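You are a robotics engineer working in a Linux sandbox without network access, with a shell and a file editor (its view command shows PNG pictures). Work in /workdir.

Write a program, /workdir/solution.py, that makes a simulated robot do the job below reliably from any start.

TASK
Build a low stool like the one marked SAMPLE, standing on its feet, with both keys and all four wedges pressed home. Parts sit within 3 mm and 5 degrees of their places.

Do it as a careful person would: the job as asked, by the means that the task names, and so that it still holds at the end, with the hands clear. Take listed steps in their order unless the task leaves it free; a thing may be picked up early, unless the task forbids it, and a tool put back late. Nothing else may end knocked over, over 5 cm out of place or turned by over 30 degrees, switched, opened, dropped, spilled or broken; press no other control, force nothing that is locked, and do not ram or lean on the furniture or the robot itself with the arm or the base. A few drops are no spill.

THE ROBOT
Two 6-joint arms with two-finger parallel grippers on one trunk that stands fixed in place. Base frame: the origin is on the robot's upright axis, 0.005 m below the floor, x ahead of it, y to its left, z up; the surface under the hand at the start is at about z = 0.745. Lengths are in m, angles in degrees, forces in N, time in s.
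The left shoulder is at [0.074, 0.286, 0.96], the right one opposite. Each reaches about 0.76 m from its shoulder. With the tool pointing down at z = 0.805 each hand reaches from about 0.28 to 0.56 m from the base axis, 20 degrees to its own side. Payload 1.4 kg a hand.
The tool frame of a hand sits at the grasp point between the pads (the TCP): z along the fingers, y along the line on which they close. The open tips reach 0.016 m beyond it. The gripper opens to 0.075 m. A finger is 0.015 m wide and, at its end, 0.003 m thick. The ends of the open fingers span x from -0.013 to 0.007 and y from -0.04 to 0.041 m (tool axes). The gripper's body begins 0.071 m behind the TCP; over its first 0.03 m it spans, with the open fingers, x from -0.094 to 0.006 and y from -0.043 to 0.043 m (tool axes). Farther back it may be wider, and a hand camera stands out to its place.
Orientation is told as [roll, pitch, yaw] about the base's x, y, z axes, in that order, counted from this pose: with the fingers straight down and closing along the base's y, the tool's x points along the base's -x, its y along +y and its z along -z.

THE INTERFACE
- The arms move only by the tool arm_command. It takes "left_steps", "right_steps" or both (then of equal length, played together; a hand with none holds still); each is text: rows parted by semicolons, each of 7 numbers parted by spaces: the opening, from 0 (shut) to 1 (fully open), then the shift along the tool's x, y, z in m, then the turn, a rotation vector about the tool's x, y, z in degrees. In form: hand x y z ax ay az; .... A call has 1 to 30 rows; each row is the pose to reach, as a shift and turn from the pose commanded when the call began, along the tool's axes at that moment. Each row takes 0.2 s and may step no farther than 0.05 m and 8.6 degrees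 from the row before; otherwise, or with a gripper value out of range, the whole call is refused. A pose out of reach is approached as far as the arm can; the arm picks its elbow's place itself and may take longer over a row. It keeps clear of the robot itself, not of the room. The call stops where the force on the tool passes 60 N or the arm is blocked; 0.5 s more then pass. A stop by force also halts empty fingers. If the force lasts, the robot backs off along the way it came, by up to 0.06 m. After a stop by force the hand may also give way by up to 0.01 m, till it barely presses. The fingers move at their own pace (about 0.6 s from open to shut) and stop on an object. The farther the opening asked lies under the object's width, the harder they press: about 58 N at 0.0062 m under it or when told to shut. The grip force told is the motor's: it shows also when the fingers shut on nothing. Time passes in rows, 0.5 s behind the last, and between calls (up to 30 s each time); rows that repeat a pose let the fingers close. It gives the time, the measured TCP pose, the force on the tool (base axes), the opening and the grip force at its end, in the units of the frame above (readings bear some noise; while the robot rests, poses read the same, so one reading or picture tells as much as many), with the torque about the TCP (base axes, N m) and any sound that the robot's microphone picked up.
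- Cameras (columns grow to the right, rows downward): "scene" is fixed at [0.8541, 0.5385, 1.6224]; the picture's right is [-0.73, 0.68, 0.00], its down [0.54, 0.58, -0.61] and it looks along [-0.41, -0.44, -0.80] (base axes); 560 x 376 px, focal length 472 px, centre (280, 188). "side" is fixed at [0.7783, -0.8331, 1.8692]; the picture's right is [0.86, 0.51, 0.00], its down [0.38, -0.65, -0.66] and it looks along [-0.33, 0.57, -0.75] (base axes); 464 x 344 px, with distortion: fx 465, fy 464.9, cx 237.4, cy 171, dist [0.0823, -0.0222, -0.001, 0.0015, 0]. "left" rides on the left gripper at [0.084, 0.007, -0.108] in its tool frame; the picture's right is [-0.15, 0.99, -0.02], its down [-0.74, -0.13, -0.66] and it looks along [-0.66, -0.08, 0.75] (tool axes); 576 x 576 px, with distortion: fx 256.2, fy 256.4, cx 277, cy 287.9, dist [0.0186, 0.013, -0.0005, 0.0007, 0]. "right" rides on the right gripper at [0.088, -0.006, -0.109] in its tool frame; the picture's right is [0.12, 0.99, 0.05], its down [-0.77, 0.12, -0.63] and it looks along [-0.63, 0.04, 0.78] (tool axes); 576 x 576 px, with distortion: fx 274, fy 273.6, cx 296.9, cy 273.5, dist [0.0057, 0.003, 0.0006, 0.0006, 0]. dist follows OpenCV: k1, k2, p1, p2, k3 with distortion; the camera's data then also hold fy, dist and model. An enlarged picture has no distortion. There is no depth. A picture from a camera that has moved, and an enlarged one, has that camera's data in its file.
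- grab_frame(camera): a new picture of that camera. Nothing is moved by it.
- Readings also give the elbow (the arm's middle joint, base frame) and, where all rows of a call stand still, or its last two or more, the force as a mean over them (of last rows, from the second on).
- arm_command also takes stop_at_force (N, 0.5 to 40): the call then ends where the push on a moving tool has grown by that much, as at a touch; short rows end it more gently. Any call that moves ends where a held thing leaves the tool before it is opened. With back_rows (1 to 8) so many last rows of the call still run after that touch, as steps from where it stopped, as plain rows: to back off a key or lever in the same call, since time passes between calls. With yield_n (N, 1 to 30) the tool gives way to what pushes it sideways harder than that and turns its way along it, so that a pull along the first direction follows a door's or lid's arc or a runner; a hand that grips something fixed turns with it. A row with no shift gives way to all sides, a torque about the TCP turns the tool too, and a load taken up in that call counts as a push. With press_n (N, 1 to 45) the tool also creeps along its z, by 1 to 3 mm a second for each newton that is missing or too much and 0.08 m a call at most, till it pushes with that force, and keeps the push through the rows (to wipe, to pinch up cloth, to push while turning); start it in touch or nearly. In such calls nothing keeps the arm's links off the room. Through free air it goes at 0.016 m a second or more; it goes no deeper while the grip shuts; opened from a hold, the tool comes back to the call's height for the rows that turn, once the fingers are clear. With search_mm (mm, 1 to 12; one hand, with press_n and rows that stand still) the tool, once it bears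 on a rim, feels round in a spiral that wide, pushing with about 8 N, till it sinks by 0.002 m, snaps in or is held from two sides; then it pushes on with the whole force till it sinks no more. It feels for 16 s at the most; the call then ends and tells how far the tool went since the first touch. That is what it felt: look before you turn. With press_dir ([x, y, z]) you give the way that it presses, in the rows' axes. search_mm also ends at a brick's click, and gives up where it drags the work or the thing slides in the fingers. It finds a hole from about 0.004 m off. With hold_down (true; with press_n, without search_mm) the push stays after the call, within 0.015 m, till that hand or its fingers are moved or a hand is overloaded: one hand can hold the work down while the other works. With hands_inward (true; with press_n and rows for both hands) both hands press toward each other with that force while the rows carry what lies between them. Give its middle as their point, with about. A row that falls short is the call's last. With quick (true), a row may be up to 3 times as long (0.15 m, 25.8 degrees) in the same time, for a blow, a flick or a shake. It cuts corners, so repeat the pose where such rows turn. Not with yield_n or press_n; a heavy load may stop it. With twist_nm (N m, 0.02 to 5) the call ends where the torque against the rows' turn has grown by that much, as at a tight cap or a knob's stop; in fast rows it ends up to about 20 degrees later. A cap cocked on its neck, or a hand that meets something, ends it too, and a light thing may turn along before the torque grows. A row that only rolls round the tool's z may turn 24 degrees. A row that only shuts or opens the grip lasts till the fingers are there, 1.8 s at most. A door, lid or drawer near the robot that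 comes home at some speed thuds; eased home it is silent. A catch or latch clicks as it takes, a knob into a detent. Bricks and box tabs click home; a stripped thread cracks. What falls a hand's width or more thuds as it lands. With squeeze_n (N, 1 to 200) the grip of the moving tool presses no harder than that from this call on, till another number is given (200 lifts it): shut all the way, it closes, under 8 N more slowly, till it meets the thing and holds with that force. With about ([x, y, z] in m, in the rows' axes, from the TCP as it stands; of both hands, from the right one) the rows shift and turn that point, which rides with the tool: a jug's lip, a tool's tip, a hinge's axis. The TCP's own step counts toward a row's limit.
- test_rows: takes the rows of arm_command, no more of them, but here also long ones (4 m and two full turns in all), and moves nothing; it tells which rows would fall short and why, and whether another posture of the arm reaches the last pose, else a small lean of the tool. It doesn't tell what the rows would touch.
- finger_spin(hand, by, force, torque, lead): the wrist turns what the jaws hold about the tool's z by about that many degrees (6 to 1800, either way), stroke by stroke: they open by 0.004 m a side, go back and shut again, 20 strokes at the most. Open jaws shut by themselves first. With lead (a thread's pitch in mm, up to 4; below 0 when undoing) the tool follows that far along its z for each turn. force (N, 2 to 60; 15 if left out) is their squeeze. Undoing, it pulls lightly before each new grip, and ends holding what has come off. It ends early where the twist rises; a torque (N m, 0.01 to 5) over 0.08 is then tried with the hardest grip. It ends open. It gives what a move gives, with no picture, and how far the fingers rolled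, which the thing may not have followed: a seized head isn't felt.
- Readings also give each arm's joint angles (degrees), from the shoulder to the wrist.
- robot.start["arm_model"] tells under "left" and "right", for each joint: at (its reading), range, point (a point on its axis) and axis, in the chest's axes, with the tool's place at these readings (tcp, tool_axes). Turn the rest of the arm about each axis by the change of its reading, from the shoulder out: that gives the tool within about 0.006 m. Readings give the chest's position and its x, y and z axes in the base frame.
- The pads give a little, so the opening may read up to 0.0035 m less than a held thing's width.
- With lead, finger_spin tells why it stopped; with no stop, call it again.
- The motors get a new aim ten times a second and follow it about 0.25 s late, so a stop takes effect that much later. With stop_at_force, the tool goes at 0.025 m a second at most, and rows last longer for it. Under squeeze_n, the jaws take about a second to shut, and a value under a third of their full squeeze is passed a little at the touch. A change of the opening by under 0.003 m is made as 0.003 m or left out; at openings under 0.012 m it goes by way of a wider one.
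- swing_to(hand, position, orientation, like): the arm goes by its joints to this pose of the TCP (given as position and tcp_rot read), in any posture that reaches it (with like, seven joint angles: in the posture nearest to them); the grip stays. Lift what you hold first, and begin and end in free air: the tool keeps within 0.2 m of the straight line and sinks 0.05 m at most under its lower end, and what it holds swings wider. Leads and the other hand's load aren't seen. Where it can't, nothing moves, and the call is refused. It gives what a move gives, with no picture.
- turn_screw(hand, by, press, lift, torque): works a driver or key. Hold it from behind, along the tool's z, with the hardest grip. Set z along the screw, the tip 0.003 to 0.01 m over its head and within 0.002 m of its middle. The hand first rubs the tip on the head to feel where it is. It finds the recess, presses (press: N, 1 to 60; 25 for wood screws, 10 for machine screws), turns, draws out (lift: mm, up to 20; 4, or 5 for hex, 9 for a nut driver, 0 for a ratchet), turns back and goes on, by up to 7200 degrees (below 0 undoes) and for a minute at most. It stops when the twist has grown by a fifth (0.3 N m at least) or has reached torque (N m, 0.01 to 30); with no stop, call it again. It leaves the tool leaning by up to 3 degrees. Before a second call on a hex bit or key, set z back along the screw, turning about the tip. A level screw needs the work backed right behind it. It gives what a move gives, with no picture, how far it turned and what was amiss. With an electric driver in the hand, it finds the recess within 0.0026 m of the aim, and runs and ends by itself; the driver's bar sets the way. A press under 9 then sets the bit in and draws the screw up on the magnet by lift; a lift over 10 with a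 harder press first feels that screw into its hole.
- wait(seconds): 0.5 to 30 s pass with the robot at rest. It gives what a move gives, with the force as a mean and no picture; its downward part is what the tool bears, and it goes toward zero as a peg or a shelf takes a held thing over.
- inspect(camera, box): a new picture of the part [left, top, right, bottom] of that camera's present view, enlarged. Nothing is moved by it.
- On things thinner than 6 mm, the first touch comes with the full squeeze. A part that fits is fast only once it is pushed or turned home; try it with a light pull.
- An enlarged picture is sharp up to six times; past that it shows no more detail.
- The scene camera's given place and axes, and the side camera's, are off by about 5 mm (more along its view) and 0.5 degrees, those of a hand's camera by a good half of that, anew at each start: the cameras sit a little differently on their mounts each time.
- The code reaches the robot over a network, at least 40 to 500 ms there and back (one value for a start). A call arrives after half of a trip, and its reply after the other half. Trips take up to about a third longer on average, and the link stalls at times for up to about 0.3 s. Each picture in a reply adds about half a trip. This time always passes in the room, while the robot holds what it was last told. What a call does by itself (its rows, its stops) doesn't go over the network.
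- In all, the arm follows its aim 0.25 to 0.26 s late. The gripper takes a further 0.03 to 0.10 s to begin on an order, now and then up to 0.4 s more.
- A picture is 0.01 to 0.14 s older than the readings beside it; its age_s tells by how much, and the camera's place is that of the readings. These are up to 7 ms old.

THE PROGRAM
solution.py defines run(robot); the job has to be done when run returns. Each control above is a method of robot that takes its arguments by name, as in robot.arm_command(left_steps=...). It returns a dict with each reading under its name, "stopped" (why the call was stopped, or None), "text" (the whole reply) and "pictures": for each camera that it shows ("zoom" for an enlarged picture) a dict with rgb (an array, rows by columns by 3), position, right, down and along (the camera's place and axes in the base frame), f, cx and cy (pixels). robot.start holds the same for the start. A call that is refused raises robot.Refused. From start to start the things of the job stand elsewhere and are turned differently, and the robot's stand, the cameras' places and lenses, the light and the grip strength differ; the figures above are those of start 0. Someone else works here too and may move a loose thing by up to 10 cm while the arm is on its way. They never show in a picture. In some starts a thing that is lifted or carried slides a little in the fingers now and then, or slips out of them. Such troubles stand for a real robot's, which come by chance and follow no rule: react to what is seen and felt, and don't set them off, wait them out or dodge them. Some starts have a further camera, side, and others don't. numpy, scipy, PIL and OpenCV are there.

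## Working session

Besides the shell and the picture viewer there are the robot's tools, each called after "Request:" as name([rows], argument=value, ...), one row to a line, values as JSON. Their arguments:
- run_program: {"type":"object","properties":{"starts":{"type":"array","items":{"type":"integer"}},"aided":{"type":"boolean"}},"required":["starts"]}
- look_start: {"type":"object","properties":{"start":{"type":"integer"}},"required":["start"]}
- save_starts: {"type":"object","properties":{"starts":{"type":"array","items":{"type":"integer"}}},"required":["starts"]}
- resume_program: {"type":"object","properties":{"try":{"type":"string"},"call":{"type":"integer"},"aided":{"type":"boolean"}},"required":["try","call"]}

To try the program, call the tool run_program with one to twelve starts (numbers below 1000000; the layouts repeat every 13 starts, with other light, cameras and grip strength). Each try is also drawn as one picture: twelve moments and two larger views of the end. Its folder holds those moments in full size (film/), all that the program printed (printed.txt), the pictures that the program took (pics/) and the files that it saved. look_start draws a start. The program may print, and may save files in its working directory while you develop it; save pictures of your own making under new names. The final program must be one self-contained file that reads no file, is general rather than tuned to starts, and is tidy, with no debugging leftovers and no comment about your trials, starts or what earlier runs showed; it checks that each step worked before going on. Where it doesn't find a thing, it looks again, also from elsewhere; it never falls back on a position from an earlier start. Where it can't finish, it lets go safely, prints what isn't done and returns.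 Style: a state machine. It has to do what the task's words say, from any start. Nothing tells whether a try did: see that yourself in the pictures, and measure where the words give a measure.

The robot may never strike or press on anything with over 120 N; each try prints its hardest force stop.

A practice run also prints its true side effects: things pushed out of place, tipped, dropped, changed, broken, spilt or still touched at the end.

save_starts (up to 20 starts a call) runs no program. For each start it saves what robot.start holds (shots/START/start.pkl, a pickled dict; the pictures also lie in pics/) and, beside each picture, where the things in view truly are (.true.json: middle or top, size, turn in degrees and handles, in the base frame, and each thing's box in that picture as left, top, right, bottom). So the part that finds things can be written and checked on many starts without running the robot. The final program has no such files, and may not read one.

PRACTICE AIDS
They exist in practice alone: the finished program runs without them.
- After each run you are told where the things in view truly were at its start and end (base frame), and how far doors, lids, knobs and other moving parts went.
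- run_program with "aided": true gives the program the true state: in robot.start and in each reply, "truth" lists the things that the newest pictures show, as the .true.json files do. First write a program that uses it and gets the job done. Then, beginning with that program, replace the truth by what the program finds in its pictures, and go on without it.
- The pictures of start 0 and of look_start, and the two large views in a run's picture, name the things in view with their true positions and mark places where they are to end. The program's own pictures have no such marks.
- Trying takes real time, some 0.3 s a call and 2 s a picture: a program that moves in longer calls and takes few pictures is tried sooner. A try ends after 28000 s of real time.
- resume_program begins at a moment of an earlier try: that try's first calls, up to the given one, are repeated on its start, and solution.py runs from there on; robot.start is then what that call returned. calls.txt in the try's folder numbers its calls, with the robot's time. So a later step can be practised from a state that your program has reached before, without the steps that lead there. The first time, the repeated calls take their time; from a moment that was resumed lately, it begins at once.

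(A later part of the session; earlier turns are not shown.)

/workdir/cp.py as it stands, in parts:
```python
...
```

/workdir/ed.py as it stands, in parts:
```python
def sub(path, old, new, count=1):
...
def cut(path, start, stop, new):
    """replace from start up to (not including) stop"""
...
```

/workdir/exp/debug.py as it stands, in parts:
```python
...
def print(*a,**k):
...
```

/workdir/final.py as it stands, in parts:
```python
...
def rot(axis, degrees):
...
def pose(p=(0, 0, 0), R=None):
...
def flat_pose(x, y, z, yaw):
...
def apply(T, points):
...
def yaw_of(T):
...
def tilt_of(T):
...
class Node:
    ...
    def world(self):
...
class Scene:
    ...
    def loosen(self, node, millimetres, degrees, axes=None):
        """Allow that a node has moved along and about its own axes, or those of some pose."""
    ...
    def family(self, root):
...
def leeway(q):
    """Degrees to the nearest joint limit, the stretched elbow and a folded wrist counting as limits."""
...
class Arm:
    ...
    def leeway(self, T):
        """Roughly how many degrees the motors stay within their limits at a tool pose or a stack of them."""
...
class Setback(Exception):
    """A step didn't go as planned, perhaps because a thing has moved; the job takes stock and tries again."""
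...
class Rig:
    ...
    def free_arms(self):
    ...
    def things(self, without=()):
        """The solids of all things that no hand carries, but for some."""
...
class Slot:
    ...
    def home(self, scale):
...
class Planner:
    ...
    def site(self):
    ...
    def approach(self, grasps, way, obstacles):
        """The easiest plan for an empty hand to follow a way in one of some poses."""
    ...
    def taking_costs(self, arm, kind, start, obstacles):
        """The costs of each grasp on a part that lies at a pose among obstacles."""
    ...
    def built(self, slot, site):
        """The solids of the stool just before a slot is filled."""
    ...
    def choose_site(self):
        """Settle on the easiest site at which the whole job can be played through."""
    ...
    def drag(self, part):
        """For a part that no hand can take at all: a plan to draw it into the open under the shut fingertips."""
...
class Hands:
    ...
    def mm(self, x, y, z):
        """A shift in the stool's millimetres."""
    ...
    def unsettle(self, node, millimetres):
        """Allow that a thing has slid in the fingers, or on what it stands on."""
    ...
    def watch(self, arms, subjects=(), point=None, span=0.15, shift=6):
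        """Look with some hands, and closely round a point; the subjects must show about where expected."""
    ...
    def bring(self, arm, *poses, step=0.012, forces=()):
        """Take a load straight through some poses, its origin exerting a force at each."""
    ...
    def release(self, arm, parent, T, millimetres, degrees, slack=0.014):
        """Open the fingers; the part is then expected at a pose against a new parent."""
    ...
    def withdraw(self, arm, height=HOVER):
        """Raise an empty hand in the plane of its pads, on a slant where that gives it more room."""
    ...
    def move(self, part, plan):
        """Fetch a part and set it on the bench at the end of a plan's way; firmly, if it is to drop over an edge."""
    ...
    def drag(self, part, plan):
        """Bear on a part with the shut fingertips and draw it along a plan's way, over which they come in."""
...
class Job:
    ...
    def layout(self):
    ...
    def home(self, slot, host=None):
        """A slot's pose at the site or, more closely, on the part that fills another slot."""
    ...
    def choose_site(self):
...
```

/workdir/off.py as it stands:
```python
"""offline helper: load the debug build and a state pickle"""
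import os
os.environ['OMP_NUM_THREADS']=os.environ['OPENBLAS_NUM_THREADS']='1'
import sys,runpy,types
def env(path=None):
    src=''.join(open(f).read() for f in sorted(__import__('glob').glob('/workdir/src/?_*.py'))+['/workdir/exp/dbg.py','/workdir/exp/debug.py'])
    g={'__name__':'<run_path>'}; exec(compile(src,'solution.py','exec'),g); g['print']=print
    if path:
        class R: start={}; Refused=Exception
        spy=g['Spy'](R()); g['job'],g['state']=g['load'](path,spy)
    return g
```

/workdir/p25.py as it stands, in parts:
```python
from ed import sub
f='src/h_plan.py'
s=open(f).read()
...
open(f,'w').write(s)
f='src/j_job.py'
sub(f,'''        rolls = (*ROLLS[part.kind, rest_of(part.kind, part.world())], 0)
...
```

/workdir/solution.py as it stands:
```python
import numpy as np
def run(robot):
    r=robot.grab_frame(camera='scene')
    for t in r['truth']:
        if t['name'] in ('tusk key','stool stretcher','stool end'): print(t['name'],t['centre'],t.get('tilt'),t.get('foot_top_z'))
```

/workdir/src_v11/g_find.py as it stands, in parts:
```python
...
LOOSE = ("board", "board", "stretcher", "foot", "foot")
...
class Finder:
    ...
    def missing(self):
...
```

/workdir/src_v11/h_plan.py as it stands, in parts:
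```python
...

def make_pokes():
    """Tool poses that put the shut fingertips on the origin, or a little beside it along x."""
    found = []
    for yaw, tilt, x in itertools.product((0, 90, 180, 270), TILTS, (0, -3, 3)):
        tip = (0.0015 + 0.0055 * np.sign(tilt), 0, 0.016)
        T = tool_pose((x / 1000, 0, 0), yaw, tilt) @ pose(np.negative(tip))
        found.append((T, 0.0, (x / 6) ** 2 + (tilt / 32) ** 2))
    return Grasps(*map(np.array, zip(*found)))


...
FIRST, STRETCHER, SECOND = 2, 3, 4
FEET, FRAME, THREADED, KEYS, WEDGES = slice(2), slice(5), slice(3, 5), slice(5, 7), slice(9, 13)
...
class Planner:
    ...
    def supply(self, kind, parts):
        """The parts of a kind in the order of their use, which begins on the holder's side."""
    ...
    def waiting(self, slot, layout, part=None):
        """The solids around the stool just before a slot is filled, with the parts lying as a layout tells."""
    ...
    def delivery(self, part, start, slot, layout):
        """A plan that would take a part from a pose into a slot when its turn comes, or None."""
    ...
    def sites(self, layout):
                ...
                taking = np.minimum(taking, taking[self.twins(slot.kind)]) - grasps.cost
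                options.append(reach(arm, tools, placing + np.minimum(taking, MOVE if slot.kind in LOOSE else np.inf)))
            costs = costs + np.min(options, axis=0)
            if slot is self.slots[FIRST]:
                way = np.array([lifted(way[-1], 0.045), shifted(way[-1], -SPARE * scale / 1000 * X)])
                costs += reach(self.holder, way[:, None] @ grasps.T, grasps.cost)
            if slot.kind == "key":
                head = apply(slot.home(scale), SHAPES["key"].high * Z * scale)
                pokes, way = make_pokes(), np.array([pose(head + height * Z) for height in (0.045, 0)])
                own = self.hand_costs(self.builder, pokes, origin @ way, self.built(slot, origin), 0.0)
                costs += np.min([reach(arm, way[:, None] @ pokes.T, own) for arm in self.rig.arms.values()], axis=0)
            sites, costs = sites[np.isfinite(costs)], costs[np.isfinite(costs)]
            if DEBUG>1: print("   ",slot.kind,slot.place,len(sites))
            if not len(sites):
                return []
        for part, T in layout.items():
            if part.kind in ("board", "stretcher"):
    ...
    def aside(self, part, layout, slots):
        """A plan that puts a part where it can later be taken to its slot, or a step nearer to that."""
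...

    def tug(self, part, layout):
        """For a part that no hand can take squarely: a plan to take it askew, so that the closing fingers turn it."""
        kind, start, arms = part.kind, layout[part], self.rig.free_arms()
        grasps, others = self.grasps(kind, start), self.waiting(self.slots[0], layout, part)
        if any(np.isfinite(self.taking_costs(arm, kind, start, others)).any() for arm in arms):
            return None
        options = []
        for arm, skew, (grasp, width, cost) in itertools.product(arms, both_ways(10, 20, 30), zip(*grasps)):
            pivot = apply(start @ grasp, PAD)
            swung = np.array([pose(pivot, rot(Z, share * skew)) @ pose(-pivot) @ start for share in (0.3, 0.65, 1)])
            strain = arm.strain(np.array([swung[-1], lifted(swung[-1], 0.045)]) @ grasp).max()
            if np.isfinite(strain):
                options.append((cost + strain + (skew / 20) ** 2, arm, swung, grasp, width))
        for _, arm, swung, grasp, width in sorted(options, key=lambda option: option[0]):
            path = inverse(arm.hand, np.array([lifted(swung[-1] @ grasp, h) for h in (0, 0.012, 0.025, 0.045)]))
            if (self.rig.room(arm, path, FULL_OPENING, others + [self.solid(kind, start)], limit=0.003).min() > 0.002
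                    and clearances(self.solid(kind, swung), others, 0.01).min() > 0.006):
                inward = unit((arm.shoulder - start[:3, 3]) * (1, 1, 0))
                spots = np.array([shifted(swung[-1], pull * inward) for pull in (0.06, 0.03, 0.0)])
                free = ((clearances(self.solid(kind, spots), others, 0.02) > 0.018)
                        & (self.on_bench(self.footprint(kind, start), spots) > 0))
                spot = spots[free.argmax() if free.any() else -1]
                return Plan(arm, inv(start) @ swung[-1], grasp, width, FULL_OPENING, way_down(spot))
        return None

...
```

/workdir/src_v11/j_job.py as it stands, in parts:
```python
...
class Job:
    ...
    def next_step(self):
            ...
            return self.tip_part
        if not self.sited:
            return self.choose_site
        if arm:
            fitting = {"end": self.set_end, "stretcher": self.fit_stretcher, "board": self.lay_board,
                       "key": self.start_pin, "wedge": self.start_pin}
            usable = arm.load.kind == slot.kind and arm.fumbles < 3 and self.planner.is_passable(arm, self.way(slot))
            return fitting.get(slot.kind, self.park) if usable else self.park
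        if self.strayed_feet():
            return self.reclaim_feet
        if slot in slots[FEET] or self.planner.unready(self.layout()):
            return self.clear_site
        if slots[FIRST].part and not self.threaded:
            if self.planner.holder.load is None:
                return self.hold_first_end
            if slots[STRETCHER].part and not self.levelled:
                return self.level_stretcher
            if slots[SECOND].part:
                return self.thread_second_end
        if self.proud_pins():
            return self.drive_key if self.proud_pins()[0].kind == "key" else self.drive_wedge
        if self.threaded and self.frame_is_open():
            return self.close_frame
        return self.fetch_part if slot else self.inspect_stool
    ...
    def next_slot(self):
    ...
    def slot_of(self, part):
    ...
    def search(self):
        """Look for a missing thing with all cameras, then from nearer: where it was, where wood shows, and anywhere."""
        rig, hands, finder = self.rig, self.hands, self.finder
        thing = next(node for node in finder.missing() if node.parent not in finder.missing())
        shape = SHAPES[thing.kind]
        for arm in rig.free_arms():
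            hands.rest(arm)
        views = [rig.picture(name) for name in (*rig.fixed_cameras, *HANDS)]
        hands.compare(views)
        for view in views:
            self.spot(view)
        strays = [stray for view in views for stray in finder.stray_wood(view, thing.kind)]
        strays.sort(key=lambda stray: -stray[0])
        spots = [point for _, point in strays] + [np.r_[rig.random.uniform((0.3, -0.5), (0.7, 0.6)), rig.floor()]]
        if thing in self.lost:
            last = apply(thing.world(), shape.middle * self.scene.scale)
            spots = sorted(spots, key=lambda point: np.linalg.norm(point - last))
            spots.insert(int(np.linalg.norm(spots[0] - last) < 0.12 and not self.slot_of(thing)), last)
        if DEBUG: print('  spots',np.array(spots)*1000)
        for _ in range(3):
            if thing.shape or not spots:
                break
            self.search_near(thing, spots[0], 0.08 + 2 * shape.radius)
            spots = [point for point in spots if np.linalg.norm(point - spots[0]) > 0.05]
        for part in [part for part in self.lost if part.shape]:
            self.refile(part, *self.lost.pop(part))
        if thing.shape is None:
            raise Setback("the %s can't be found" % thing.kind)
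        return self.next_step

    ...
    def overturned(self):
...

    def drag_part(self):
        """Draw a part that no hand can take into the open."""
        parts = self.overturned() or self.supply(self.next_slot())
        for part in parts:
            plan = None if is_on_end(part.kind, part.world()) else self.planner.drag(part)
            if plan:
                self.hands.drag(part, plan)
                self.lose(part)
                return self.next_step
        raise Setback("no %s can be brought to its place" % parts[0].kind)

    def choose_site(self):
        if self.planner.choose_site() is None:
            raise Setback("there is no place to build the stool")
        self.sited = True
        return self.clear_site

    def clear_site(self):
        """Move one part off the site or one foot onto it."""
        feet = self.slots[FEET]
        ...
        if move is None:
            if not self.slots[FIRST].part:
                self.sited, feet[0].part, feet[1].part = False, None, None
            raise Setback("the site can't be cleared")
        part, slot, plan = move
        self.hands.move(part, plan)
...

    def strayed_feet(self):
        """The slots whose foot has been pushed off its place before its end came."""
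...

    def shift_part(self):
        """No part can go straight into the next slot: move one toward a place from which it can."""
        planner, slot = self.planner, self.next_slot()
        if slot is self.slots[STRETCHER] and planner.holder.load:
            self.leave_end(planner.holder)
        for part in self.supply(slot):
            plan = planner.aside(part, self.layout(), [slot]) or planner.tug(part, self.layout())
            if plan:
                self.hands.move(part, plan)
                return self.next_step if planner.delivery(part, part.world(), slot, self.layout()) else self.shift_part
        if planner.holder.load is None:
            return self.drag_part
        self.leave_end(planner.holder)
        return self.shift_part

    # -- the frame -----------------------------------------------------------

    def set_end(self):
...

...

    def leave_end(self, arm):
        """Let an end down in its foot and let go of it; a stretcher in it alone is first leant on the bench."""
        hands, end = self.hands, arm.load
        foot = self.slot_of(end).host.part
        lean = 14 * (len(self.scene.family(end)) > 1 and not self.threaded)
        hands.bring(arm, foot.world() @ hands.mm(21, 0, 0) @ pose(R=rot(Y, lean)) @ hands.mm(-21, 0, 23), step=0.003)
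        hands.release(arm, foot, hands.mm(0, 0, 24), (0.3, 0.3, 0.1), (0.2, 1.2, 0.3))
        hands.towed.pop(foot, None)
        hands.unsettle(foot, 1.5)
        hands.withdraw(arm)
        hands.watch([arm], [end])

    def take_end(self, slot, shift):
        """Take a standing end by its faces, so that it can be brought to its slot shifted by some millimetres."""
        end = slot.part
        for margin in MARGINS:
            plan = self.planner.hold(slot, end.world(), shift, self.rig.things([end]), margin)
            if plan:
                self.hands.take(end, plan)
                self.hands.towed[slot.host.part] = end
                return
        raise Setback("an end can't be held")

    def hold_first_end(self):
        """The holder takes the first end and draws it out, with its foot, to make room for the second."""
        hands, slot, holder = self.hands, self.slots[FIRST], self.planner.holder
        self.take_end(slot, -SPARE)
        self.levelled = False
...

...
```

View /workdir/m.png

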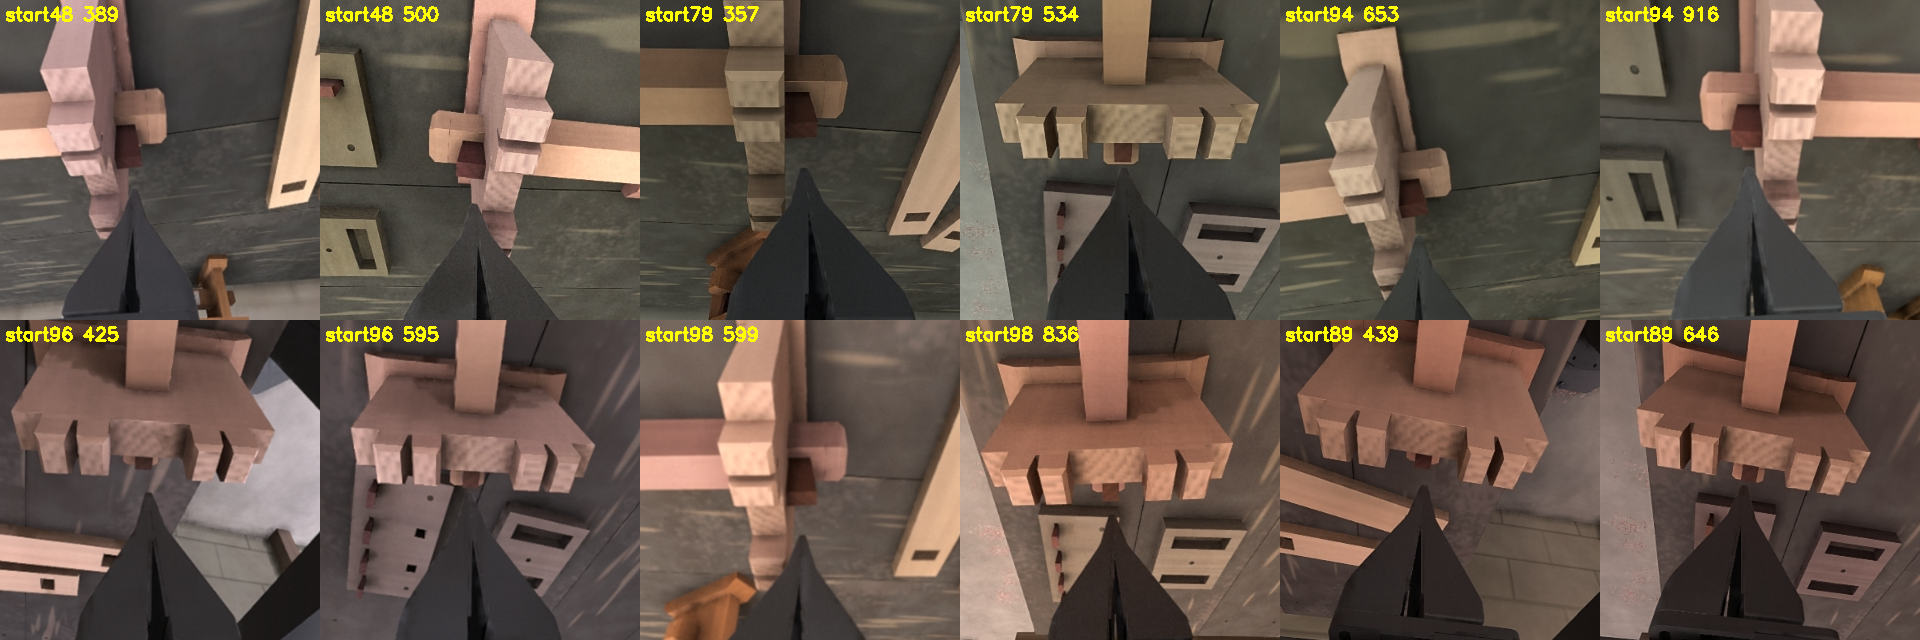

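```bash
cd /workdir && cat ed.py; cat > p26.py <<'E'
from ed import sub
sub('h_plan.py','''def make_pokes():
    """Tool poses that put the shut fingertips on the origin, or a little beside it along x."""
''','''def make_pokes(kind):
    """Tool poses that put the shut fingertips on a key's or wedge's head; a key's height shows only from its side."""
''')
sub('h_plan.py','''(x / 6) ** 2 + (tilt / 32) ** 2))''','''(x / 6) ** 2 + (tilt / 32) ** 2 + 20 * (kind == "key" and yaw in (0, 180))))''')
sub('h_plan.py','pokes, way = make_pokes(),','pokes, way = make_pokes("key"),')
sub('j_job.py','make_pokes()','make_pokes(slot.kind)')
E
PYTHONPATH=. python3 p26.py; for r in runs/059_* runs/047_* runs/046_*; do echo -n "$r: "; ls $r/state_*.pkl | head -1; done 2>/dev/null | awk '{n=$1; sub(/.*start/,"",n); sub(/:/,"",n); print n%13, $2}' | sort -n -u -k1,1 | tee first_states.txt; cat src/g_find.py
```

```text
def sub(path, old, new, count=1):
    path='/workdir/src/'+path if '/' not in path else path
    s=open(path).read(); assert old in s, (path, old[:80]); open(path,'w').write(s.replace(old,new,count))
def cut(path, start, stop, new):
    """replace from start up to (not including) stop"""
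    path='/workdir/src/'+path if '/' not in path else path
    s=open(path).read(); a=s.index(start); b=s.index(stop,a) if stop else len(s)
    open(path,'w').write(s[:a]+new+s[b:])
0 runs/059_start52/state_028.pkl
1 runs/059_start40/state_028.pkl
2 runs/059_start54/state_028.pkl
3 runs/059_start55/state_028.pkl
4 runs/059_start56/state_028.pkl
5 runs/059_start44/state_028.pkl
6 runs/059_start58/state_028.pkl
7 runs/047_start33/state_028.pkl
8 runs/046_start8/state_028.pkl
9 runs/047_start35/state_028.pkl
10 runs/047_start36/state_028.pkl
11 runs/047_start37/state_028.pkl
12 runs/059_start51/state_028.pkl


# ----------------------------------------------------------------------------
# Finding things
# ----------------------------------------------------------------------------

# Where the racks hold their parts, in millimetres from the rack's middle on the bench.
RACKED = {"end rack": [("end", (x, 0, 22)) for x in (-40, 40)],
          "key rack": [("key", (x, 27.5, 4)) for x in (-25, 35)]
          + [("wedge", (x, -27.5, 8)) for x in (-72, -24, 24, 72)]}
KEY_RACK_PLACE = (15.5, -164, 0)
LOOSE = ("board", "board", "stretcher", "foot", "foot")
WORK_AREA = np.array([(0.15, -0.8), (1.15, 0.9)])
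# How far first poses may be off, in millimetres and degrees.
ON_BENCH = (8, 8, 0.01), (0.01, 0.01, 4)
FLAT = (3, 3, 0.01), (0.01, 0.01, 4)
ASKEW = 3, 6

Outline = collections.namedtuple("Outline", "T inner ring")


def scattered(points, count):
    """Some of the points, as far apart as they come."""
    chosen, gaps = [0], np.full(len(points), np.inf)
    while len(chosen) < min(count, len(points)):
        gaps = np.minimum(gaps, np.linalg.norm(points - points[chosen[-1]], axis=1))
        chosen.append(int(gaps.argmax()))
    return points[chosen]


def inner_points(shape, count):
    points = np.random.default_rng(0).uniform(shape.low, shape.high, (6000, 3))
    return scattered(points[shape.gap(points) < -min(0.003, shape.radius / 40)], count)


def make_outline(shape, scale, rest):
    """How a shape rests over the origin, with points within it and pairs of points of which one is seen beside it."""
    T, (width, length, height) = lying_pose(shape, scale, rest), np.ptp(shape.corners @ rest.T, axis=0) * scale
    x, y = width / 2 + 0.008, length / 2 + 0.008
    sides = itertools.pairwise([(x, y), (-x, y), (-x, -y), (x, -y), (x, y)])
    ring = scattered(np.vstack([np.linspace(a, b, 40) for a, b in sides]), 32)
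    return Outline(T, apply(T, inner_points(shape, 60) * scale),
                   np.array([np.column_stack([ring, np.full(len(ring), z)]) for z in (0, height)]))


class Finder:
    """Finds things by their outline in wood colour, then tests each find by its edges."""

    def __init__(self, rig):
        self.rig, self.scene = rig, rig.scene
        self.sample = self._add("sample", rig.bench)
        self.end_rack, self.key_rack = (self._add(kind, rig.bench) for kind in RACKED)
        self.parts = [self._add(kind, rig.bench) for kind in LOOSE]
        for rack in (self.end_rack, self.key_rack):
            self.parts += [self._add(kind, rack, place) for kind, place in RACKED[rack.kind]]

    def _add(self, kind, parent, place=(0, 0, 0)):
        T = pose(np.array(place) * self.scene.scale / 1000)
        return self.scene.add(Node(kind, parent, T, None, "rack" if kind in RACKED else "wood"), (1.5, 1.5, 0.5), 1)

    def show(self, root, present):
        for node in self.scene.family(root):
            node.shape = SHAPES[node.kind] if present else None

    def missing(self):
        return [node for node in (self.sample, self.end_rack, self.key_rack, *self.parts) if node.shape is None]

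    def guesses(self, node, view, timber, fallen):
        """First poses for a thing that stands on the bench, or may have fallen over there, as (score, pose)."""
        scale = self.scene.scale
        if node is self.key_rack:
            beside = pose(np.array(KEY_RACK_PLACE) * scale / 1000)
            return [(1.0, self.end_rack.T @ flip @ beside) for flip in (np.eye(4), HALF_TURN) if self.end_rack.shape]
        shape = SHAPES["racked ends" if node is self.end_rack else node.kind]
        rests = [np.eye(3)]
        if fallen:
            rests += [rot(Z, yaw) @ rest for rest in RESTS[node.kind][1:] for yaw in (0, 180)]
        return [guess for rest in rests for guess in self.sweep(view, timber, make_outline(shape, scale, rest))]

    def trial(self, views, node, T, spread):
        """How well a thing fits some views from a first pose on, and the scene's poses with it."""
        scene = self.scene
        before, cov, parent = scene.snapshot(), scene.cov.copy(), node.parent
        scene.reset(node, self.rig.bench, T, *spread, WORLD)
        self.show(node, True)
        report = scene.fit(views)
        shares, weights = np.array([report.get(member, (0, 0)) for member in scene.family(node)]).T
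        after = scene.snapshot()
        self.show(node, False)
        scene.restore(before)
        scene.cov, node.parent = cov, parent
        return shares @ np.sqrt(weights) / (np.sqrt(weights).sum() + 1), after

    def find(self, view, lost=()):
        """Look in a view for the missing things on the bench and pose those found. Lost parts may lie on any face."""
        loose = [part for part in self.parts
                 if part.kind in LOOSE or (part.kind == "end" and part.parent is self.rig.bench)]
        for group in ([self.sample], [self.end_rack], [self.key_rack], loose):
            while self.find_one({node.kind: node for node in group if node.shape is None}.values(), view, lost):
                pass

    def find_one(self, nodes, view, lost):
        if not nodes:
            return False
        timber = self.timber(view)
        guesses = [(*guess, node) for node in nodes for guess in self.guesses(node, view, timber, node in lost)]
        best = (0.6 if lost else 0.5, None, None)
        for _, T, node in sorted(guesses, key=lambda guess: -guess[0])[:12 if lost else 6]:
            best = max(best, (*self.trial([view], node, T, ON_BENCH), node), key=lambda option: option[0])
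            if DEBUG and lost: print('   ',node.kind,round(_,2),T[:2,3]*1000,round(yaw_of(T)),'rest',rest_of(node.kind,T) if node.kind in RESTS else 0,'best',round(best[0],2))
            if best[0] > 0.7 and not lost:
                break
        _, poses, node = best
        if node:
            self.scene.restore(poses)
            self.scene.reset(node, self.rig.bench, node.T, (80, 80, 0.01), (0.01, 0.01, 20), WORLD)
            self.show(node, True)
            self.scene.measure(view, node)
            self.scene.loosen(node, (1.5, 1.5, 0), (0, 0, 1), WORLD)
        return node is not None

    def stray_wood(self, view, kind):
        """Places on the bench where a view shows wood that no known thing accounts for, as (area, point)."""
        mask = np.uint8(self.timber(view, kind in PINS) > 0.3)
        mask = cv2.morphologyEx(mask, cv2.MORPH_OPEN, np.ones((3, 3), np.uint8))
        _, _, stats, centres = cv2.connectedComponentsWithStats(mask)
        camera = view.camera.world()
        rays = view.rays(centres[1:]) @ camera[:3, :3].T
        depths = (self.rig.floor() + 0.015 - camera[2, 3]) / np.minimum(rays[:, 2], -0.01)
        points = camera[:3, 3] + depths[:, None] * rays
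        areas = stats[1:, cv2.CC_STAT_AREA] * (depths / view.focal[0]) ** 2
        return [(area, point) for area, point in zip(areas, points)
                if area > 0.25 * SHAPES[kind].radius * min(SHAPES[kind].radius, 0.03)
                and np.all((WORK_AREA[0] < point[:2]) & (point[:2] < WORK_AREA[1]))]

    def tumble(self, kind, views, point):
        """Poses near a point, turned in any way, at which a part lies in the stray wood of all views; best first."""
        shape, scale, floor, random = SHAPES[kind], self.scene.scale, self.rig.floor(), np.random.default_rng(0)
        cloud, radius = (inner_points(shape, 48) - shape.middle) * scale, shape.radius * scale
        timbers = [self.timber(view, kind in PINS) for view in views]

        def shade(points):
            return np.mean([lookup(timber, view.project(apply(inv(view.camera.world()), points)))
                            for view, timber in zip(views, timbers)], axis=0)

        def rate(places, turns):
            points = cloud @ turns.transpose(0, 2, 1) + places[:, None]
            return shade(points).mean(1) - 20 * np.maximum(floor - points[..., 2].min(1), 0)

        places = random.uniform(-0.06, 0.06, (40000, 3)) + (*point[:2], max(point[2] - 0.04, floor + 0.06))
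        places = random.choice(places[np.argsort(-shade(places[:, None])[:, 0])[:200]], 20000)
        turns = Rotation.from_quat(random.normal(size=(len(places), 4))).as_matrix()
        best = np.argsort(-rate(places, turns))[:60]
        places, turns = places[best], turns[best]
        for stride in np.geomspace(0.3, 0.015, 40):
            steps = stride * random.normal(size=(len(places), 20, 6)) * (np.arange(20) > 0)[:, None]
            places = (places[:, None] + 0.5 * radius * steps[..., :3]).reshape(-1, 3)
            twists = steps[..., 3:].reshape(-1, 3) * (0.5 + np.ptp(cloud, axis=0) / radius)
            turns = np.repeat(turns, 20, axis=0) @ turned(twists)
            scores = rate(places, turns).reshape(-1, 20)
            best = scores.argmax(1) + 20 * np.arange(len(scores))
            places, turns = places[best], turns[best]
        found = []
        for index in np.argsort(-scores.max(1)):
            T = pose(places[index] - floor * Z, turns[index]) @ pose(-shape.middle * scale)
            for twin in (plainest(kind, scale, twin) for twin in (T, T @ half_turn(kind, scale, Y))):
                if scores[index].max() > 0.15 and not any(is_near(twin, U, radius / 4, 25) for U in found):
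                    found.append(twin)
                    if DEBUG>1: print('    tumble %.2f'%scores[index].max(),places[index]*1000,twin[2,:3]*100)
        return found

    def find_fallen(self, part, outlines, views, point):
        """Look for a part near a point, however it lies: by its outline in some views and its edges in the newest."""
        scale, kind = self.scene.scale, part.kind
        starts = [(plainest(kind, scale, inv(self.rig.bench.T) @ part.world()), ASKEW)]
        for T in self.tumble(kind, outlines, point)[:6]:
            lie = lying_pose(SHAPES[kind], scale, RESTS[kind][rest_of(kind, T)])
            upright = T @ inv(lie)
            if tilt_of(upright) < 25 and upright[2, 3] < 0.006:
                starts.append((flat_pose(*upright[:2, 3], 0, yaw_of(upright)) @ lie, FLAT))
            starts.append((T, ASKEW))
        self.adopt(part, views, starts)

    def confirm(self, part, views):
        """Tell by close views on which face a part lies, if on any; from afar that is easily mistaken."""
        self.show(part, False)
        guesses = [guess for view in views[-2:] for guess in self.guesses(part, view, self.timber(view), True)]
        guesses.sort(key=lambda guess: (rest_of(part.kind, guess[1]), -guess[0]))
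        self.adopt(part, views, [(T, ON_BENCH) for _, T in guesses] + [(part.T, ON_BENCH)])

    def adopt(self, part, views, starts):
        """Pose a missing part by the best of some first poses with their spreads, if that suits some views."""
        best = (0.55, None, None)
        for T, spread in starts:
            share, poses = self.trial(views, part, T, spread)
            if DEBUG: print('    trial',spread is FLAT,'%.2f'%share,T[:3,3]*1000,poses[0][self.scene.nodes.index(part)][2,:3]*100)
            best = max(best, (share + 0.03 * (spread is FLAT), poses, spread), key=lambda option: option[0])
            if best[0] > 0.85:
                break
        _, poses, spread = best
        if poses:
            self.scene.restore(poses)
            self.scene.reset(part, self.rig.bench, part.T, *spread, WORLD)
            self.show(part, True)

    def near_edge(self, views):
        """The bench's near edge, to which the racks stand square, as a pose on it whose y axis points inward."""
        frame = self.key_rack.world() @ pose(SHAPES["key rack"].low * self.scene.scale * Y)
        along, inward = np.meshgrid(np.arange(-0.8, 0.1, 0.01), np.arange(0, -0.13, -0.002))
        points = apply(frame, np.dstack([along, inward, 0 * along]))
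        steps = []
        for view in views:
            pixels = view.project(apply(inv(view.camera.world()), points))
            free = view.inside(pixels, 8) & (self.scene.cast(view, pixels.reshape(-1, 2))[1] < 0).reshape(along.shape)
            colour = cv2.blur(lookup(view.colour, pixels), (1, 5))[:, free.all(0)] if free.all(0).any() else None
            if colour is not None:
                steps.append(np.linalg.norm(colour[6:] - colour[:-6], axis=2) / (colour[3:-3, :, 0] + 30))
        if not steps:
            return frame
        profile = np.minimum(np.hstack(steps), 0.3).mean(1)
        if DEBUG>1: print((profile*100).round().astype(int))
        first = np.flatnonzero(profile > 0.85 * profile.max())[0]
        return frame @ pose(inward[first + 3, 0] * Y) if profile.max() > 1.5 * np.median(profile) else frame

    def timber(self, view, dark=False):
        """A picture that is 1 on pale wood, or on dark, -1 off it and 0 where a known thing is in the way."""
        known = np.zeros(view.rgb.shape[:2], np.uint8)
        back = inv(view.camera.world())
        for node in self.scene.nodes:
            for piece in node.shape.pieces if node.shape and not (dark and node.stuff == "rack") else ():
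                points = apply(back @ node.world(), piece * self.scene.size_of(node))
                if points[:, 2].min() > 0.02:
                    cv2.fillConvexPoly(known, cv2.convexHull(view.project(points).round().astype(np.int32)), 1)
        rim = 2 * math.ceil(view.focal[0] / 500) + 1
        known = cv2.dilate(known, np.ones((rim, rim), np.uint8)) | (view.border == 0)
        rgb = cv2.GaussianBlur(view.rgb.astype(np.float32), (0, 0), 1.0) + 6
        woodiness = 2.2 * np.log(rgb[..., 0] / rgb[..., 1]) if dark else cv2.GaussianBlur(view.wood, (0, 0), 1.0)
        bench = view.project(apply(back, self._grid(0.01)))
        column, row = bench[view.inside(bench)].astype(int).T
        levels = woodiness[row, column][known[row, column] == 0]
        level = np.percentile(levels, 20 if dark else 35) if len(levels) else np.inf
        return np.float32(np.clip((woodiness - level - 0.42) / (0.12 if dark else 0.2), -1, 1) * (1 - known))

    def _grid(self, step):
        x, y = np.meshgrid(*(np.arange(low, high, step) for low, high in WORK_AREA.T))
        return np.column_stack([x.ravel(), y.ravel(), np.full(x.size, self.rig.floor())])

    def sweep(self, view, timber, outline):
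        """The likeliest poses on the bench for an outline, as (score, pose)."""
        back = inv(view.camera.world()).astype(np.float32)

        def shade(spots, points):
            local = apply(back, spots).astype(np.float32)[:, None] + (points @ back[:3, :3].T).astype(np.float32)
            return lookup(timber, view.project(local))

        def rate(spots, yaw):
            R = rot(Z, yaw)
            inner = shade(spots, outline.inner @ R.T)
            ring = np.minimum(*(shade(spots, level @ R.T) for level in outline.ring))
            return sum(hits.sum(1) / (np.abs(hits).sum(1) + 0.25 * hits.shape[1]) for hits in (inner, -ring)) / 1.6

        step = np.clip(np.ptp(outline.inner[:, :2], axis=0).min() / 3, 0.004, 0.012)
        spots = self._grid(step)
        core = outline.inner[np.argsort(np.linalg.norm(outline.inner[:, :2], axis=1))[:30:4]]
        spots = spots[shade(spots, core).max(1) > 0.5]
        if not len(spots):
            return []
        yaws = np.arange(0, 180, np.clip(np.degrees(1.3 * step / np.abs(outline.inner[:, :2]).max()), 4, 12))
        scores = np.array([rate(spots, yaw) for yaw in yaws])
        found = []
        while len(found) < 3 and scores.max() > 0.3:
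            turn_index, spot = np.unravel_index(scores.argmax(), scores.shape)
            found.append((scores.max(), flat_pose(*spots[spot] - self.rig.floor() * Z, yaws[turn_index]) @ outline.T))
            near = np.linalg.norm(spots - spots[spot], axis=1) < 3.5 * step
            scores[np.ix_(np.abs(wrap(yaws - yaws[turn_index], 180)) < 20, near)] = -1
        return found
```

```bash
cd /workdir && cat > t86.py <<'E'
"""site + key poke for each layout"""
import off,sys,time,numpy as np
for line in open('first_states.txt').read().split('\n')[int(sys.argv[1]):13:2]:
    n,path=line.split()
    import glob
    for path in sorted(glob.glob(path.replace('028','*'))):
        g=off.env(path)
        if g['job'].planner: break
    globals().update({k:v for k,v in g.items() if not k.startswith('__')})
    g['print']=lambda *a,**k:None
    pl=job.planner; sc=job.scene; rig=job.rig; old=pl.site.copy()
    first=off.env(line.split()[1])['job']
    for a,b in zip(job.parts,first.parts):
        if a.kind in LOOSE: a.parent,a.T=rig.bench,b.T
    for s in job.slots: s.part=None
    t=time.time(); site=pl.choose_site()
    if site is None: print(n,'NO SITE'); continue
    out=[]
    for slot in job.slots[KEYS]:
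        head=apply(site@slot.home(sc.scale),SHAPES['key'].high*Z*sc.scale)
        way=np.array([pose(head+h*Z,site[:3,:3]) for h in (0.043,0.023,0)])
        p=pl.approach(make_pokes('key'),way,pl.built(slot,site)+rig.things(job.parts))
        out.append('%s close %s tilt %d leeway %.0f'%(p.arm.hand,'xyz'[np.abs(p.grasp[:3,1]).argmax()],round(math.degrees(math.asin(-p.grasp[2,0]))),p.arm.leeway(way@p.grasp).min()))
    print(n,'site',(site[:2,3]*1000).round(),round(yaw_of(site)),'old',(old[:2,3]*1000).round(),round(yaw_of(old)),out,'%.0fs'%(time.time()-t),flush=True)
E
(python3 t86.py 0 > o1.txt 2>&1 &) ; python3 t86.py 1 > o2.txt 2>&1; sleep 20; cat o1.txt o2.txt | sort -n
```

```text
0 site [365. -90.] -90 old [365. -90.] -90 ['left close x tilt 16 leeway 26', 'right close x tilt 16 leeway 38'] 15s
1 site [ 425. -120.] -90 old [ 425. -120.] -90 ['right close x tilt 16 leeway 17', 'right close x tilt 16 leeway 35'] 12s
2 site [440.  60.] -80 old [440.  60.] -80 ['left close x tilt 16 leeway 32', 'right close x tilt 16 leeway 18'] 13s
3 site [350.   0.] -90 old [350.   0.] -90 ['left close x tilt 16 leeway 37', 'right close x tilt 16 leeway 38'] 19s
4 site [425. 120.] -80 old [425. 120.] -80 ['left close x tilt 16 leeway 34', 'right close x tilt 24 leeway 16'] 9s
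5 site [ 380. -105.] -90 old [ 380. -105.] -90 ['right close x tilt 16 leeway 23', 'right close x tilt 16 leeway 41'] 15s
6 site [ 365. -135.] -100 old [ 365. -135.] -100 ['right close x tilt 16 leeway 23', 'right close x tilt 16 leeway 39'] 13s
7 site [455. -90.] -70 old [455. -90.] -70 ['left close x tilt 16 leeway 16', 'right close x tilt 16 leeway 24'] 10s
8 site [440. -30.] -90 old [440. -30.] -90 ['left close x tilt 16 leeway 25', 'right close x tilt 16 leeway 29'] 7s
9 site [440. -45.] -90 old [440. -45.] -90 ['left close x tilt 16 leeway 22', 'right close x tilt 16 leeway 27'] 8s
10 site [425.   0.] -80 old [425.  -0.] -80 ['left close x tilt 16 leeway 32', 'right close x tilt 16 leeway 25'] 8s
11 site [ 395. -165.] -100 old [ 395. -165.] -100 ['right close x tilt 16 leeway 24', 'right close x tilt 16 leeway 40'] 17s
12 site [455. -45.] -90 old [455. -45.] -90 ['left close x tilt 16 leeway 19', 'right close x tilt 16 leeway 29'] 6s
```

```bash
cd /workdir && cat > t87.py <<'E'
"""start 90's foot"""
import off,sys,time,glob,numpy as np
for path in sorted(glob.glob('runs/059_start51/state_*.pkl')):
    g=off.env(path)
    if g['job'].planner: break
globals().update({k:v for k,v in g.items() if not k.startswith('__')})
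pl=job.planner; sc=job.scene; rig=job.rig
feet=[p for p in job.parts if p.kind=='foot']; st=[p for p in job.parts if p.kind=='stretcher'][0]
for p in job.parts: print(p.kind,p.world()[:2,3]*1000,round(yaw_of(p.world())),end='; ')
for s in job.slots: s.part=None
feet[0].T=flat_pose(0.715,-0.17,0,139); feet[1].T=flat_pose(0.455,0.048,0,-90); st.T=flat_pose(0.557,-0.408,0,-169)
part=feet[0]
for k in range(3):
    print('taking',[pl.taking_costs(a,'foot',part.world(),rig.things([part])).min() for a in rig.free_arms()],[pl.taking_costs(a,'foot',part.world(),[]).min() for a in rig.free_arms()])
    t=time.time(); print('tug',pl.tug(part,job.layout()) is not None); p=pl.drag(part); print('drag',p and (p.arm.hand,p.way[-1][:2,3]*1000),time.time()-t)
    if not p: break
    part.T=inv(rig.bench.T)@p.way[-1]
E
python3 t87.py
```

```text
board [536.  236.4] 170; board [549.2 357.9] 177; stretcher [ 556.4 -409.4] 11; foot [572.4 482.3] 99; foot [582.6  79.4] 60; end [ 592.1 -327.8] 87; end [ 596.5 -250.4] 87; key [ 463.7 -272.7] -94; key [ 461.  -330.5] -93; wedge [ 413.3 -224. ] -93; wedge [ 410.6 -270.7] -93; wedge [ 408.1 -317.1] -93; wedge [ 405.4 -363.4] -93; taking [np.float64(inf), np.float64(inf)] [np.float64(inf), np.float64(3.731654458305178)]
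tug False
drag ('right', array([585.1, -95. ])) 21.4534854888916
taking [np.float64(inf), np.float64(1.1371945974986177)] [np.float64(inf), np.float64(1.1371945974986177)]
tug False
drag ('right', array([556.1, -87.2])) 16.081836938858032
taking [np.float64(inf), np.float64(0.8841472124018965)] [np.float64(inf), np.float64(0.8841472124018965)]
tug False
drag ('right', array([526.1, -87.2])) 13.121083498001099
```

```bash
cd /workdir && awk '$2>420 && $2<640' runs/092_start97/calls.txt | awk '{printf "%s:%d:%s ", $1,$2,substr($4,1,1)}'
```

```text
242:427:g 243:428:g 244:434:a 245:436:a 246:438:a 247:439:g 248:441:a 249:443:a 250:445:a 251:447:a 252:449:a 253:450:g 254:450:g 255:454:a 256:455:g 257:455:g 258:456:g 259:456:g 260:462:a 261:462:g 262:462:i 263:463:i 264:463:i 265:467:a 266:471:a 267:471:g 268:472:i 269:472:i 270:473:i 271:479:a 272:479:g 273:479:i 274:480:i 275:480:i 276:489:a 277:490:g 278:490:i 279:490:i 280:491:i 281:491:i 282:495:a 283:497:a 284:498:g 285:498:i 286:498:i 287:499:i 288:499:i 289:504:a 290:504:g 291:504:i 292:505:i 293:505:i 294:506:i 295:517:g 296:518:g 297:522:a 298:522:g 299:524:a 300:524:g 301:526:a 302:528:a 303:530:a 304:532:a 305:532:g 306:541:a 307:544:a 308:545:g 309:547:a 310:548:a 311:550:a 312:553:a 313:555:a 314:555:g 315:555:g 316:556:g 317:562:a 318:568:a 319:568:g 320:570:a 321:571:g 322:573:a 323:575:a 324:579:a 325:579:g 326:579:i 327:580:i 328:580:i 329:583:g 330:583:g 331:586:a 332:588:a 333:589:g 334:589:i 335:590:i 336:590:i 337:594:a 338:596:a 339:597:g 340:597:g 341:599:a 342:601:a 343:602:g 344:602:i 345:603:i 346:603:i 347:607:a 348:609:a 349:610:g 350:610:g 351:613:a 352:615:a 353:615:g 354:615:i 355:616:i 356:616:i 357:621:a 358:623:a 359:623:g 360:623:g 361:626:a 362:628:a 363:628:g 364:629:i 365:629:i 366:630:i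 367:634:a 368:636:a 369:636:g 370:637:g 371:639:a 
```

```bash
cd /workdir && python3 cp.py 092_start97 253 256 305 319 321 325 326 327 328
```

```text
(no output)
```

View /workdir/m.png

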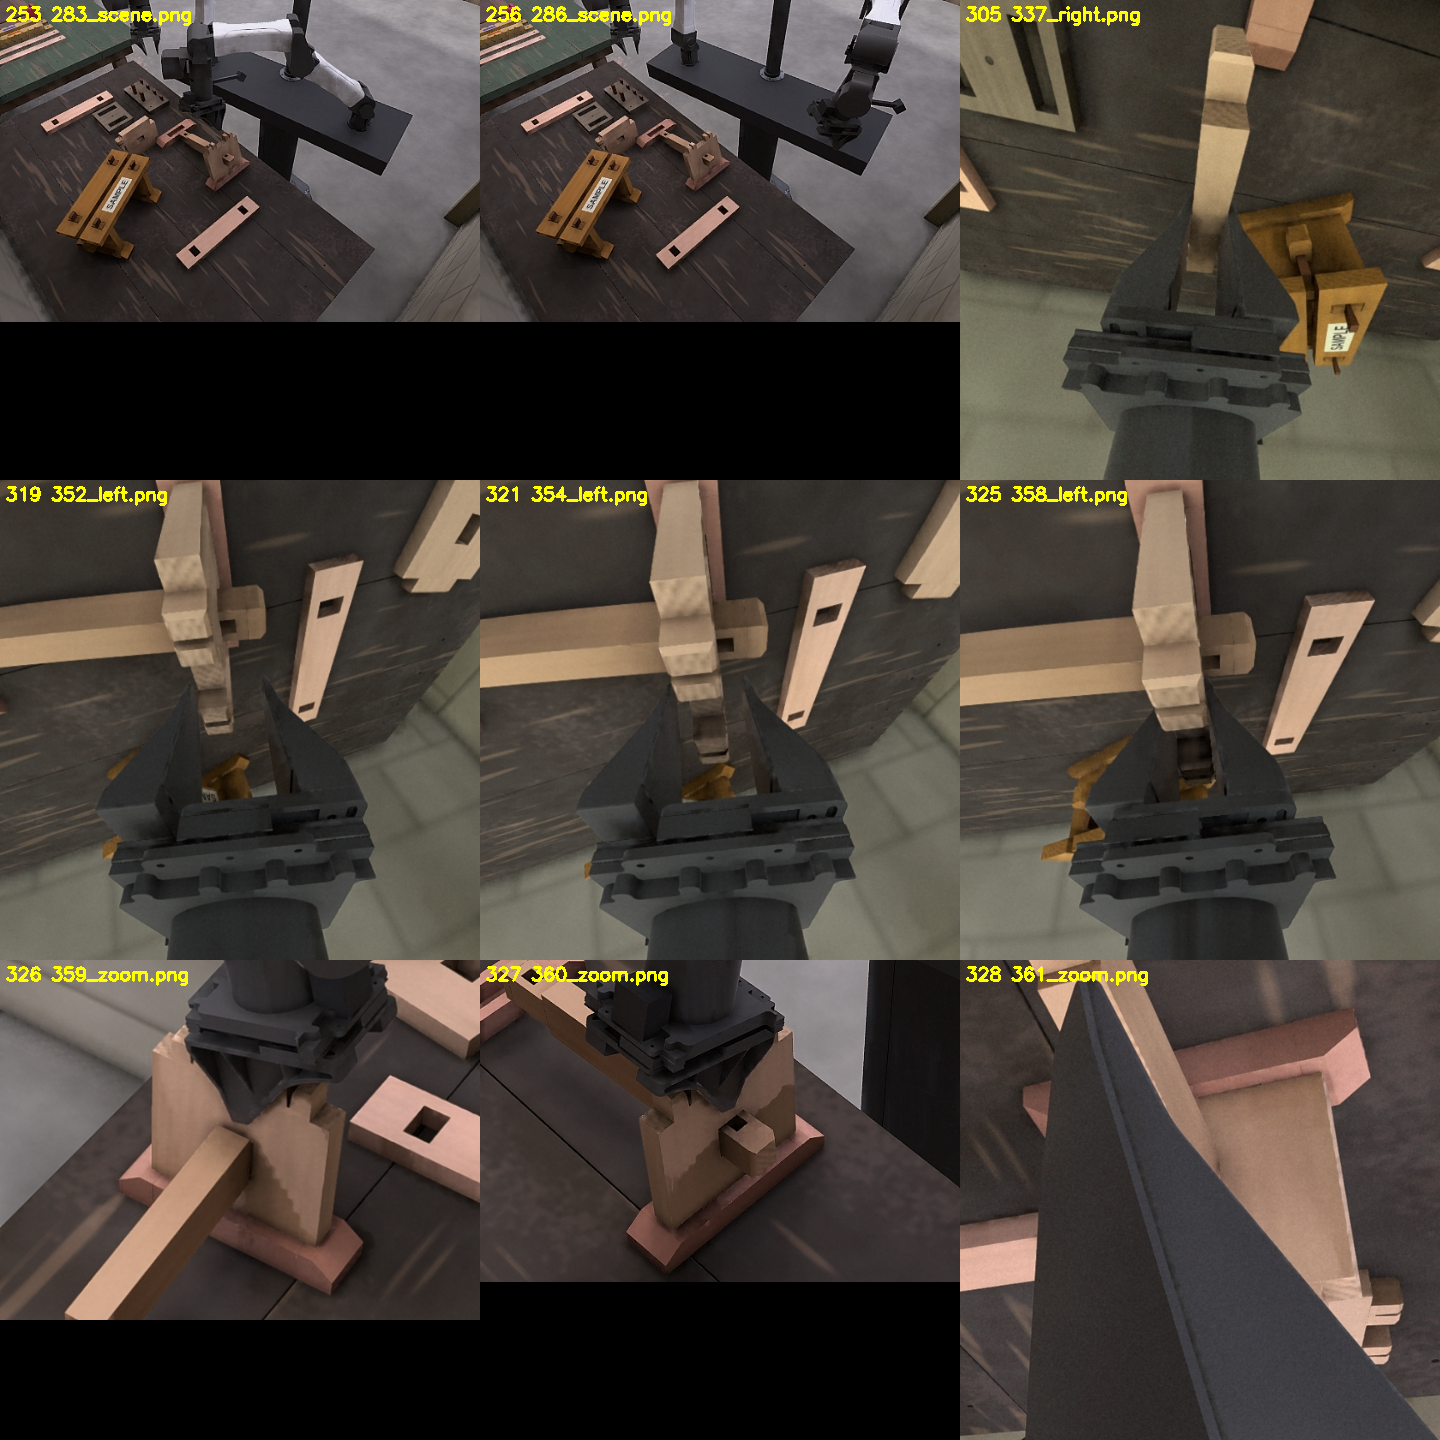

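```bash
cd /workdir && cat > p27.py <<'E'
from ed import sub,cut
sub('g_find.py','''        return [node for node in (self.sample, self.end_rack, self.key_rack, *self.parts) if node.shape is None]
''','''        """The things whose place isn't known; what sits in one of them is sought together with it."""
        unknown = [node for node in (self.sample, self.end_rack, self.key_rack, *self.parts) if node.shape is None]
        return [node for node in unknown if node.parent not in unknown]
''')
sub('g_find.py','''{node.kind: node for node in group if node.shape is None}''','''{node.kind: node for node in group if node in self.missing()}''')
sub('j_job.py','''        thing = next(node for node in finder.missing() if node.parent not in finder.missing())
''','''        thing = finder.missing()[0]
''')
cut('j_job.py','    def leave_end(self, arm):','    def take_end(','''    def leave_end(self, arm):
        """Let an end down in its foot and let go of it; with a stretcher in it alone, both lean till its tip rests."""
        hands, end = self.hands, arm.load
        foot, leans = self.slot_of(end).host.part, len(self.scene.family(end)) > 1 and not self.threaded

        def on_edge(lean):
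            return hands.mm(21, 0, 0) @ pose(R=rot(Y, leans * lean)) @ hands.mm(-21, 0, 0)

        hands.bring(arm, foot.world() @ on_edge(14) @ hands.mm(0, 0, 23), step=0.003)
        hands.towed.pop(foot, None)
        foot.T = foot.T @ on_edge(tilt_of(end.world()))
        self.scene.loosen(foot, leans, (0, 2.5 * leans, 0))
        hands.unsettle(foot, 1.5)
        hands.release(arm, foot, hands.mm(0, 0, 24), (0.3, 0.3, 0.1), (0.2, 1.2, 0.3))
        hands.withdraw(arm)
        hands.watch([arm], [end])

    def weary_arms(self):
        """The arms that have held an end through several setbacks."""
        return [arm for arm in self.rig.arms.values() if arm.load and arm.fumbles > 4]

    def change_grip(self):
        """Let go of such an end, so that it is looked at and taken anew."""
        self.leave_end(self.weary_arms()[0])
        return self.next_step

''')
sub('j_job.py','''        if self.strayed_feet():
            return self.reclaim_feet
''','''        if self.weary_arms():
            return self.change_grip
        if self.strayed_feet():
            return self.reclaim_feet
''')
sub('j_job.py','''        parts = self.overturned() or self.supply(self.next_slot())
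''','''        parts = self.overturned() or self.cornered() + self.supply(self.next_slot())
''')
sub('j_job.py','''    def drag_part(self):
''','''    def cornered(self):
        """The larger parts on the bench that no hand can take as they lie."""
        loose = [part for part in self.parts if part.kind in LOOSE and not self.slot_of(part)]
        return [part for part in loose if self.planner.is_cornered(part, self.layout())]

    def drag_part(self):
''')
sub('j_job.py','''        if self.planner.choose_site() is None:
            raise Setback("there is no place to build the stool")
        self.sited = True
        return self.clear_site
''','''        self.sited = self.planner.choose_site() is not None
        if not self.sited and not self.cornered():
            raise Setback("there is no place to build the stool")
        return self.clear_site if self.sited else self.drag_part
''')
sub('j_job.py','''            raise Setback("the site can't be cleared")
''','''            if self.cornered():
                return self.drag_part
            raise Setback("the site can't be cleared")
''')
sub('h_plan.py','''    def tug(self, part, layout):
''','''    def is_cornered(self, part, layout):
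        """Whether no free hand can take a part squarely as it lies."""
        others = self.waiting(self.slots[0], layout, part)
        return not any(np.isfinite(self.taking_costs(arm, part.kind, layout[part], others)).any()
                       for arm in self.rig.free_arms())

    def tug(self, part, layout):
''')
sub('h_plan.py','''        kind, start, arms = part.kind, layout[part], self.rig.free_arms()
        grasps, others = self.grasps(kind, start), self.waiting(self.slots[0], layout, part)
        if any(np.isfinite(self.taking_costs(arm, kind, start, others)).any() for arm in arms):
            return None
''','''        if not self.is_cornered(part, layout):
            return None
        kind, start, arms = part.kind, layout[part], self.rig.free_arms()
        grasps, others = self.grasps(kind, start), self.waiting(self.slots[0], layout, part)
''')
sub('j_job.py','''            if self.planner.holder.load is None:
                return self.hold_first_end
''','''            if self.planner.holder.load is None:
                return self.bring_near if slot in slots[THREADED] else self.hold_first_end
''')
sub('j_job.py','''    def hold_first_end(self):
''','''    def bring_near(self):
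        """While both hands are free, lay the next part where the builder can take it alone."""
        planner, slot, layout = self.planner, self.next_slot(), self.layout()
        part = self.supply(slot)[0]
        plan = None if planner.delivery(part, layout[part], slot, layout) else planner.aside(part, layout, [slot])
        if plan is None:
            return self.hold_first_end
        self.hands.move(part, plan)
        return self.next_step

    def hold_first_end(self):
''')
cut('j_job.py','    def shift_part(self):','    # -- the frame','''    def shift_part(self):
        """No part can go straight into the next slot: move one toward a place from which it can."""
        planner, slot = self.planner, self.next_slot()
        if slot is self.slots[STRETCHER] and planner.holder.load:
            self.leave_end(planner.holder)
        for part in self.supply(slot):
            plan = planner.aside(part, self.layout(), [slot]) or planner.tug(part, self.layout())
            if plan:
                self.hands.move(part, plan)
                return self.next_step
        if planner.holder.load is None:
            return self.drag_part
        self.leave_end(planner.holder)
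        return self.shift_part

''')
E
PYTHONPATH=. python3 p27.py && ./mkfinal.sh && cat exp/stopframe.py && ./mkd.sh runs/046_start8/state_214.pkl exp/stopframe.py
```

```text
3391 final.py


_close=Job.close_frame
def close_frame(self):
    print('!! reached close_frame [%d]'%self.rig.robot.n); return None
Job.close_frame=close_frame
```

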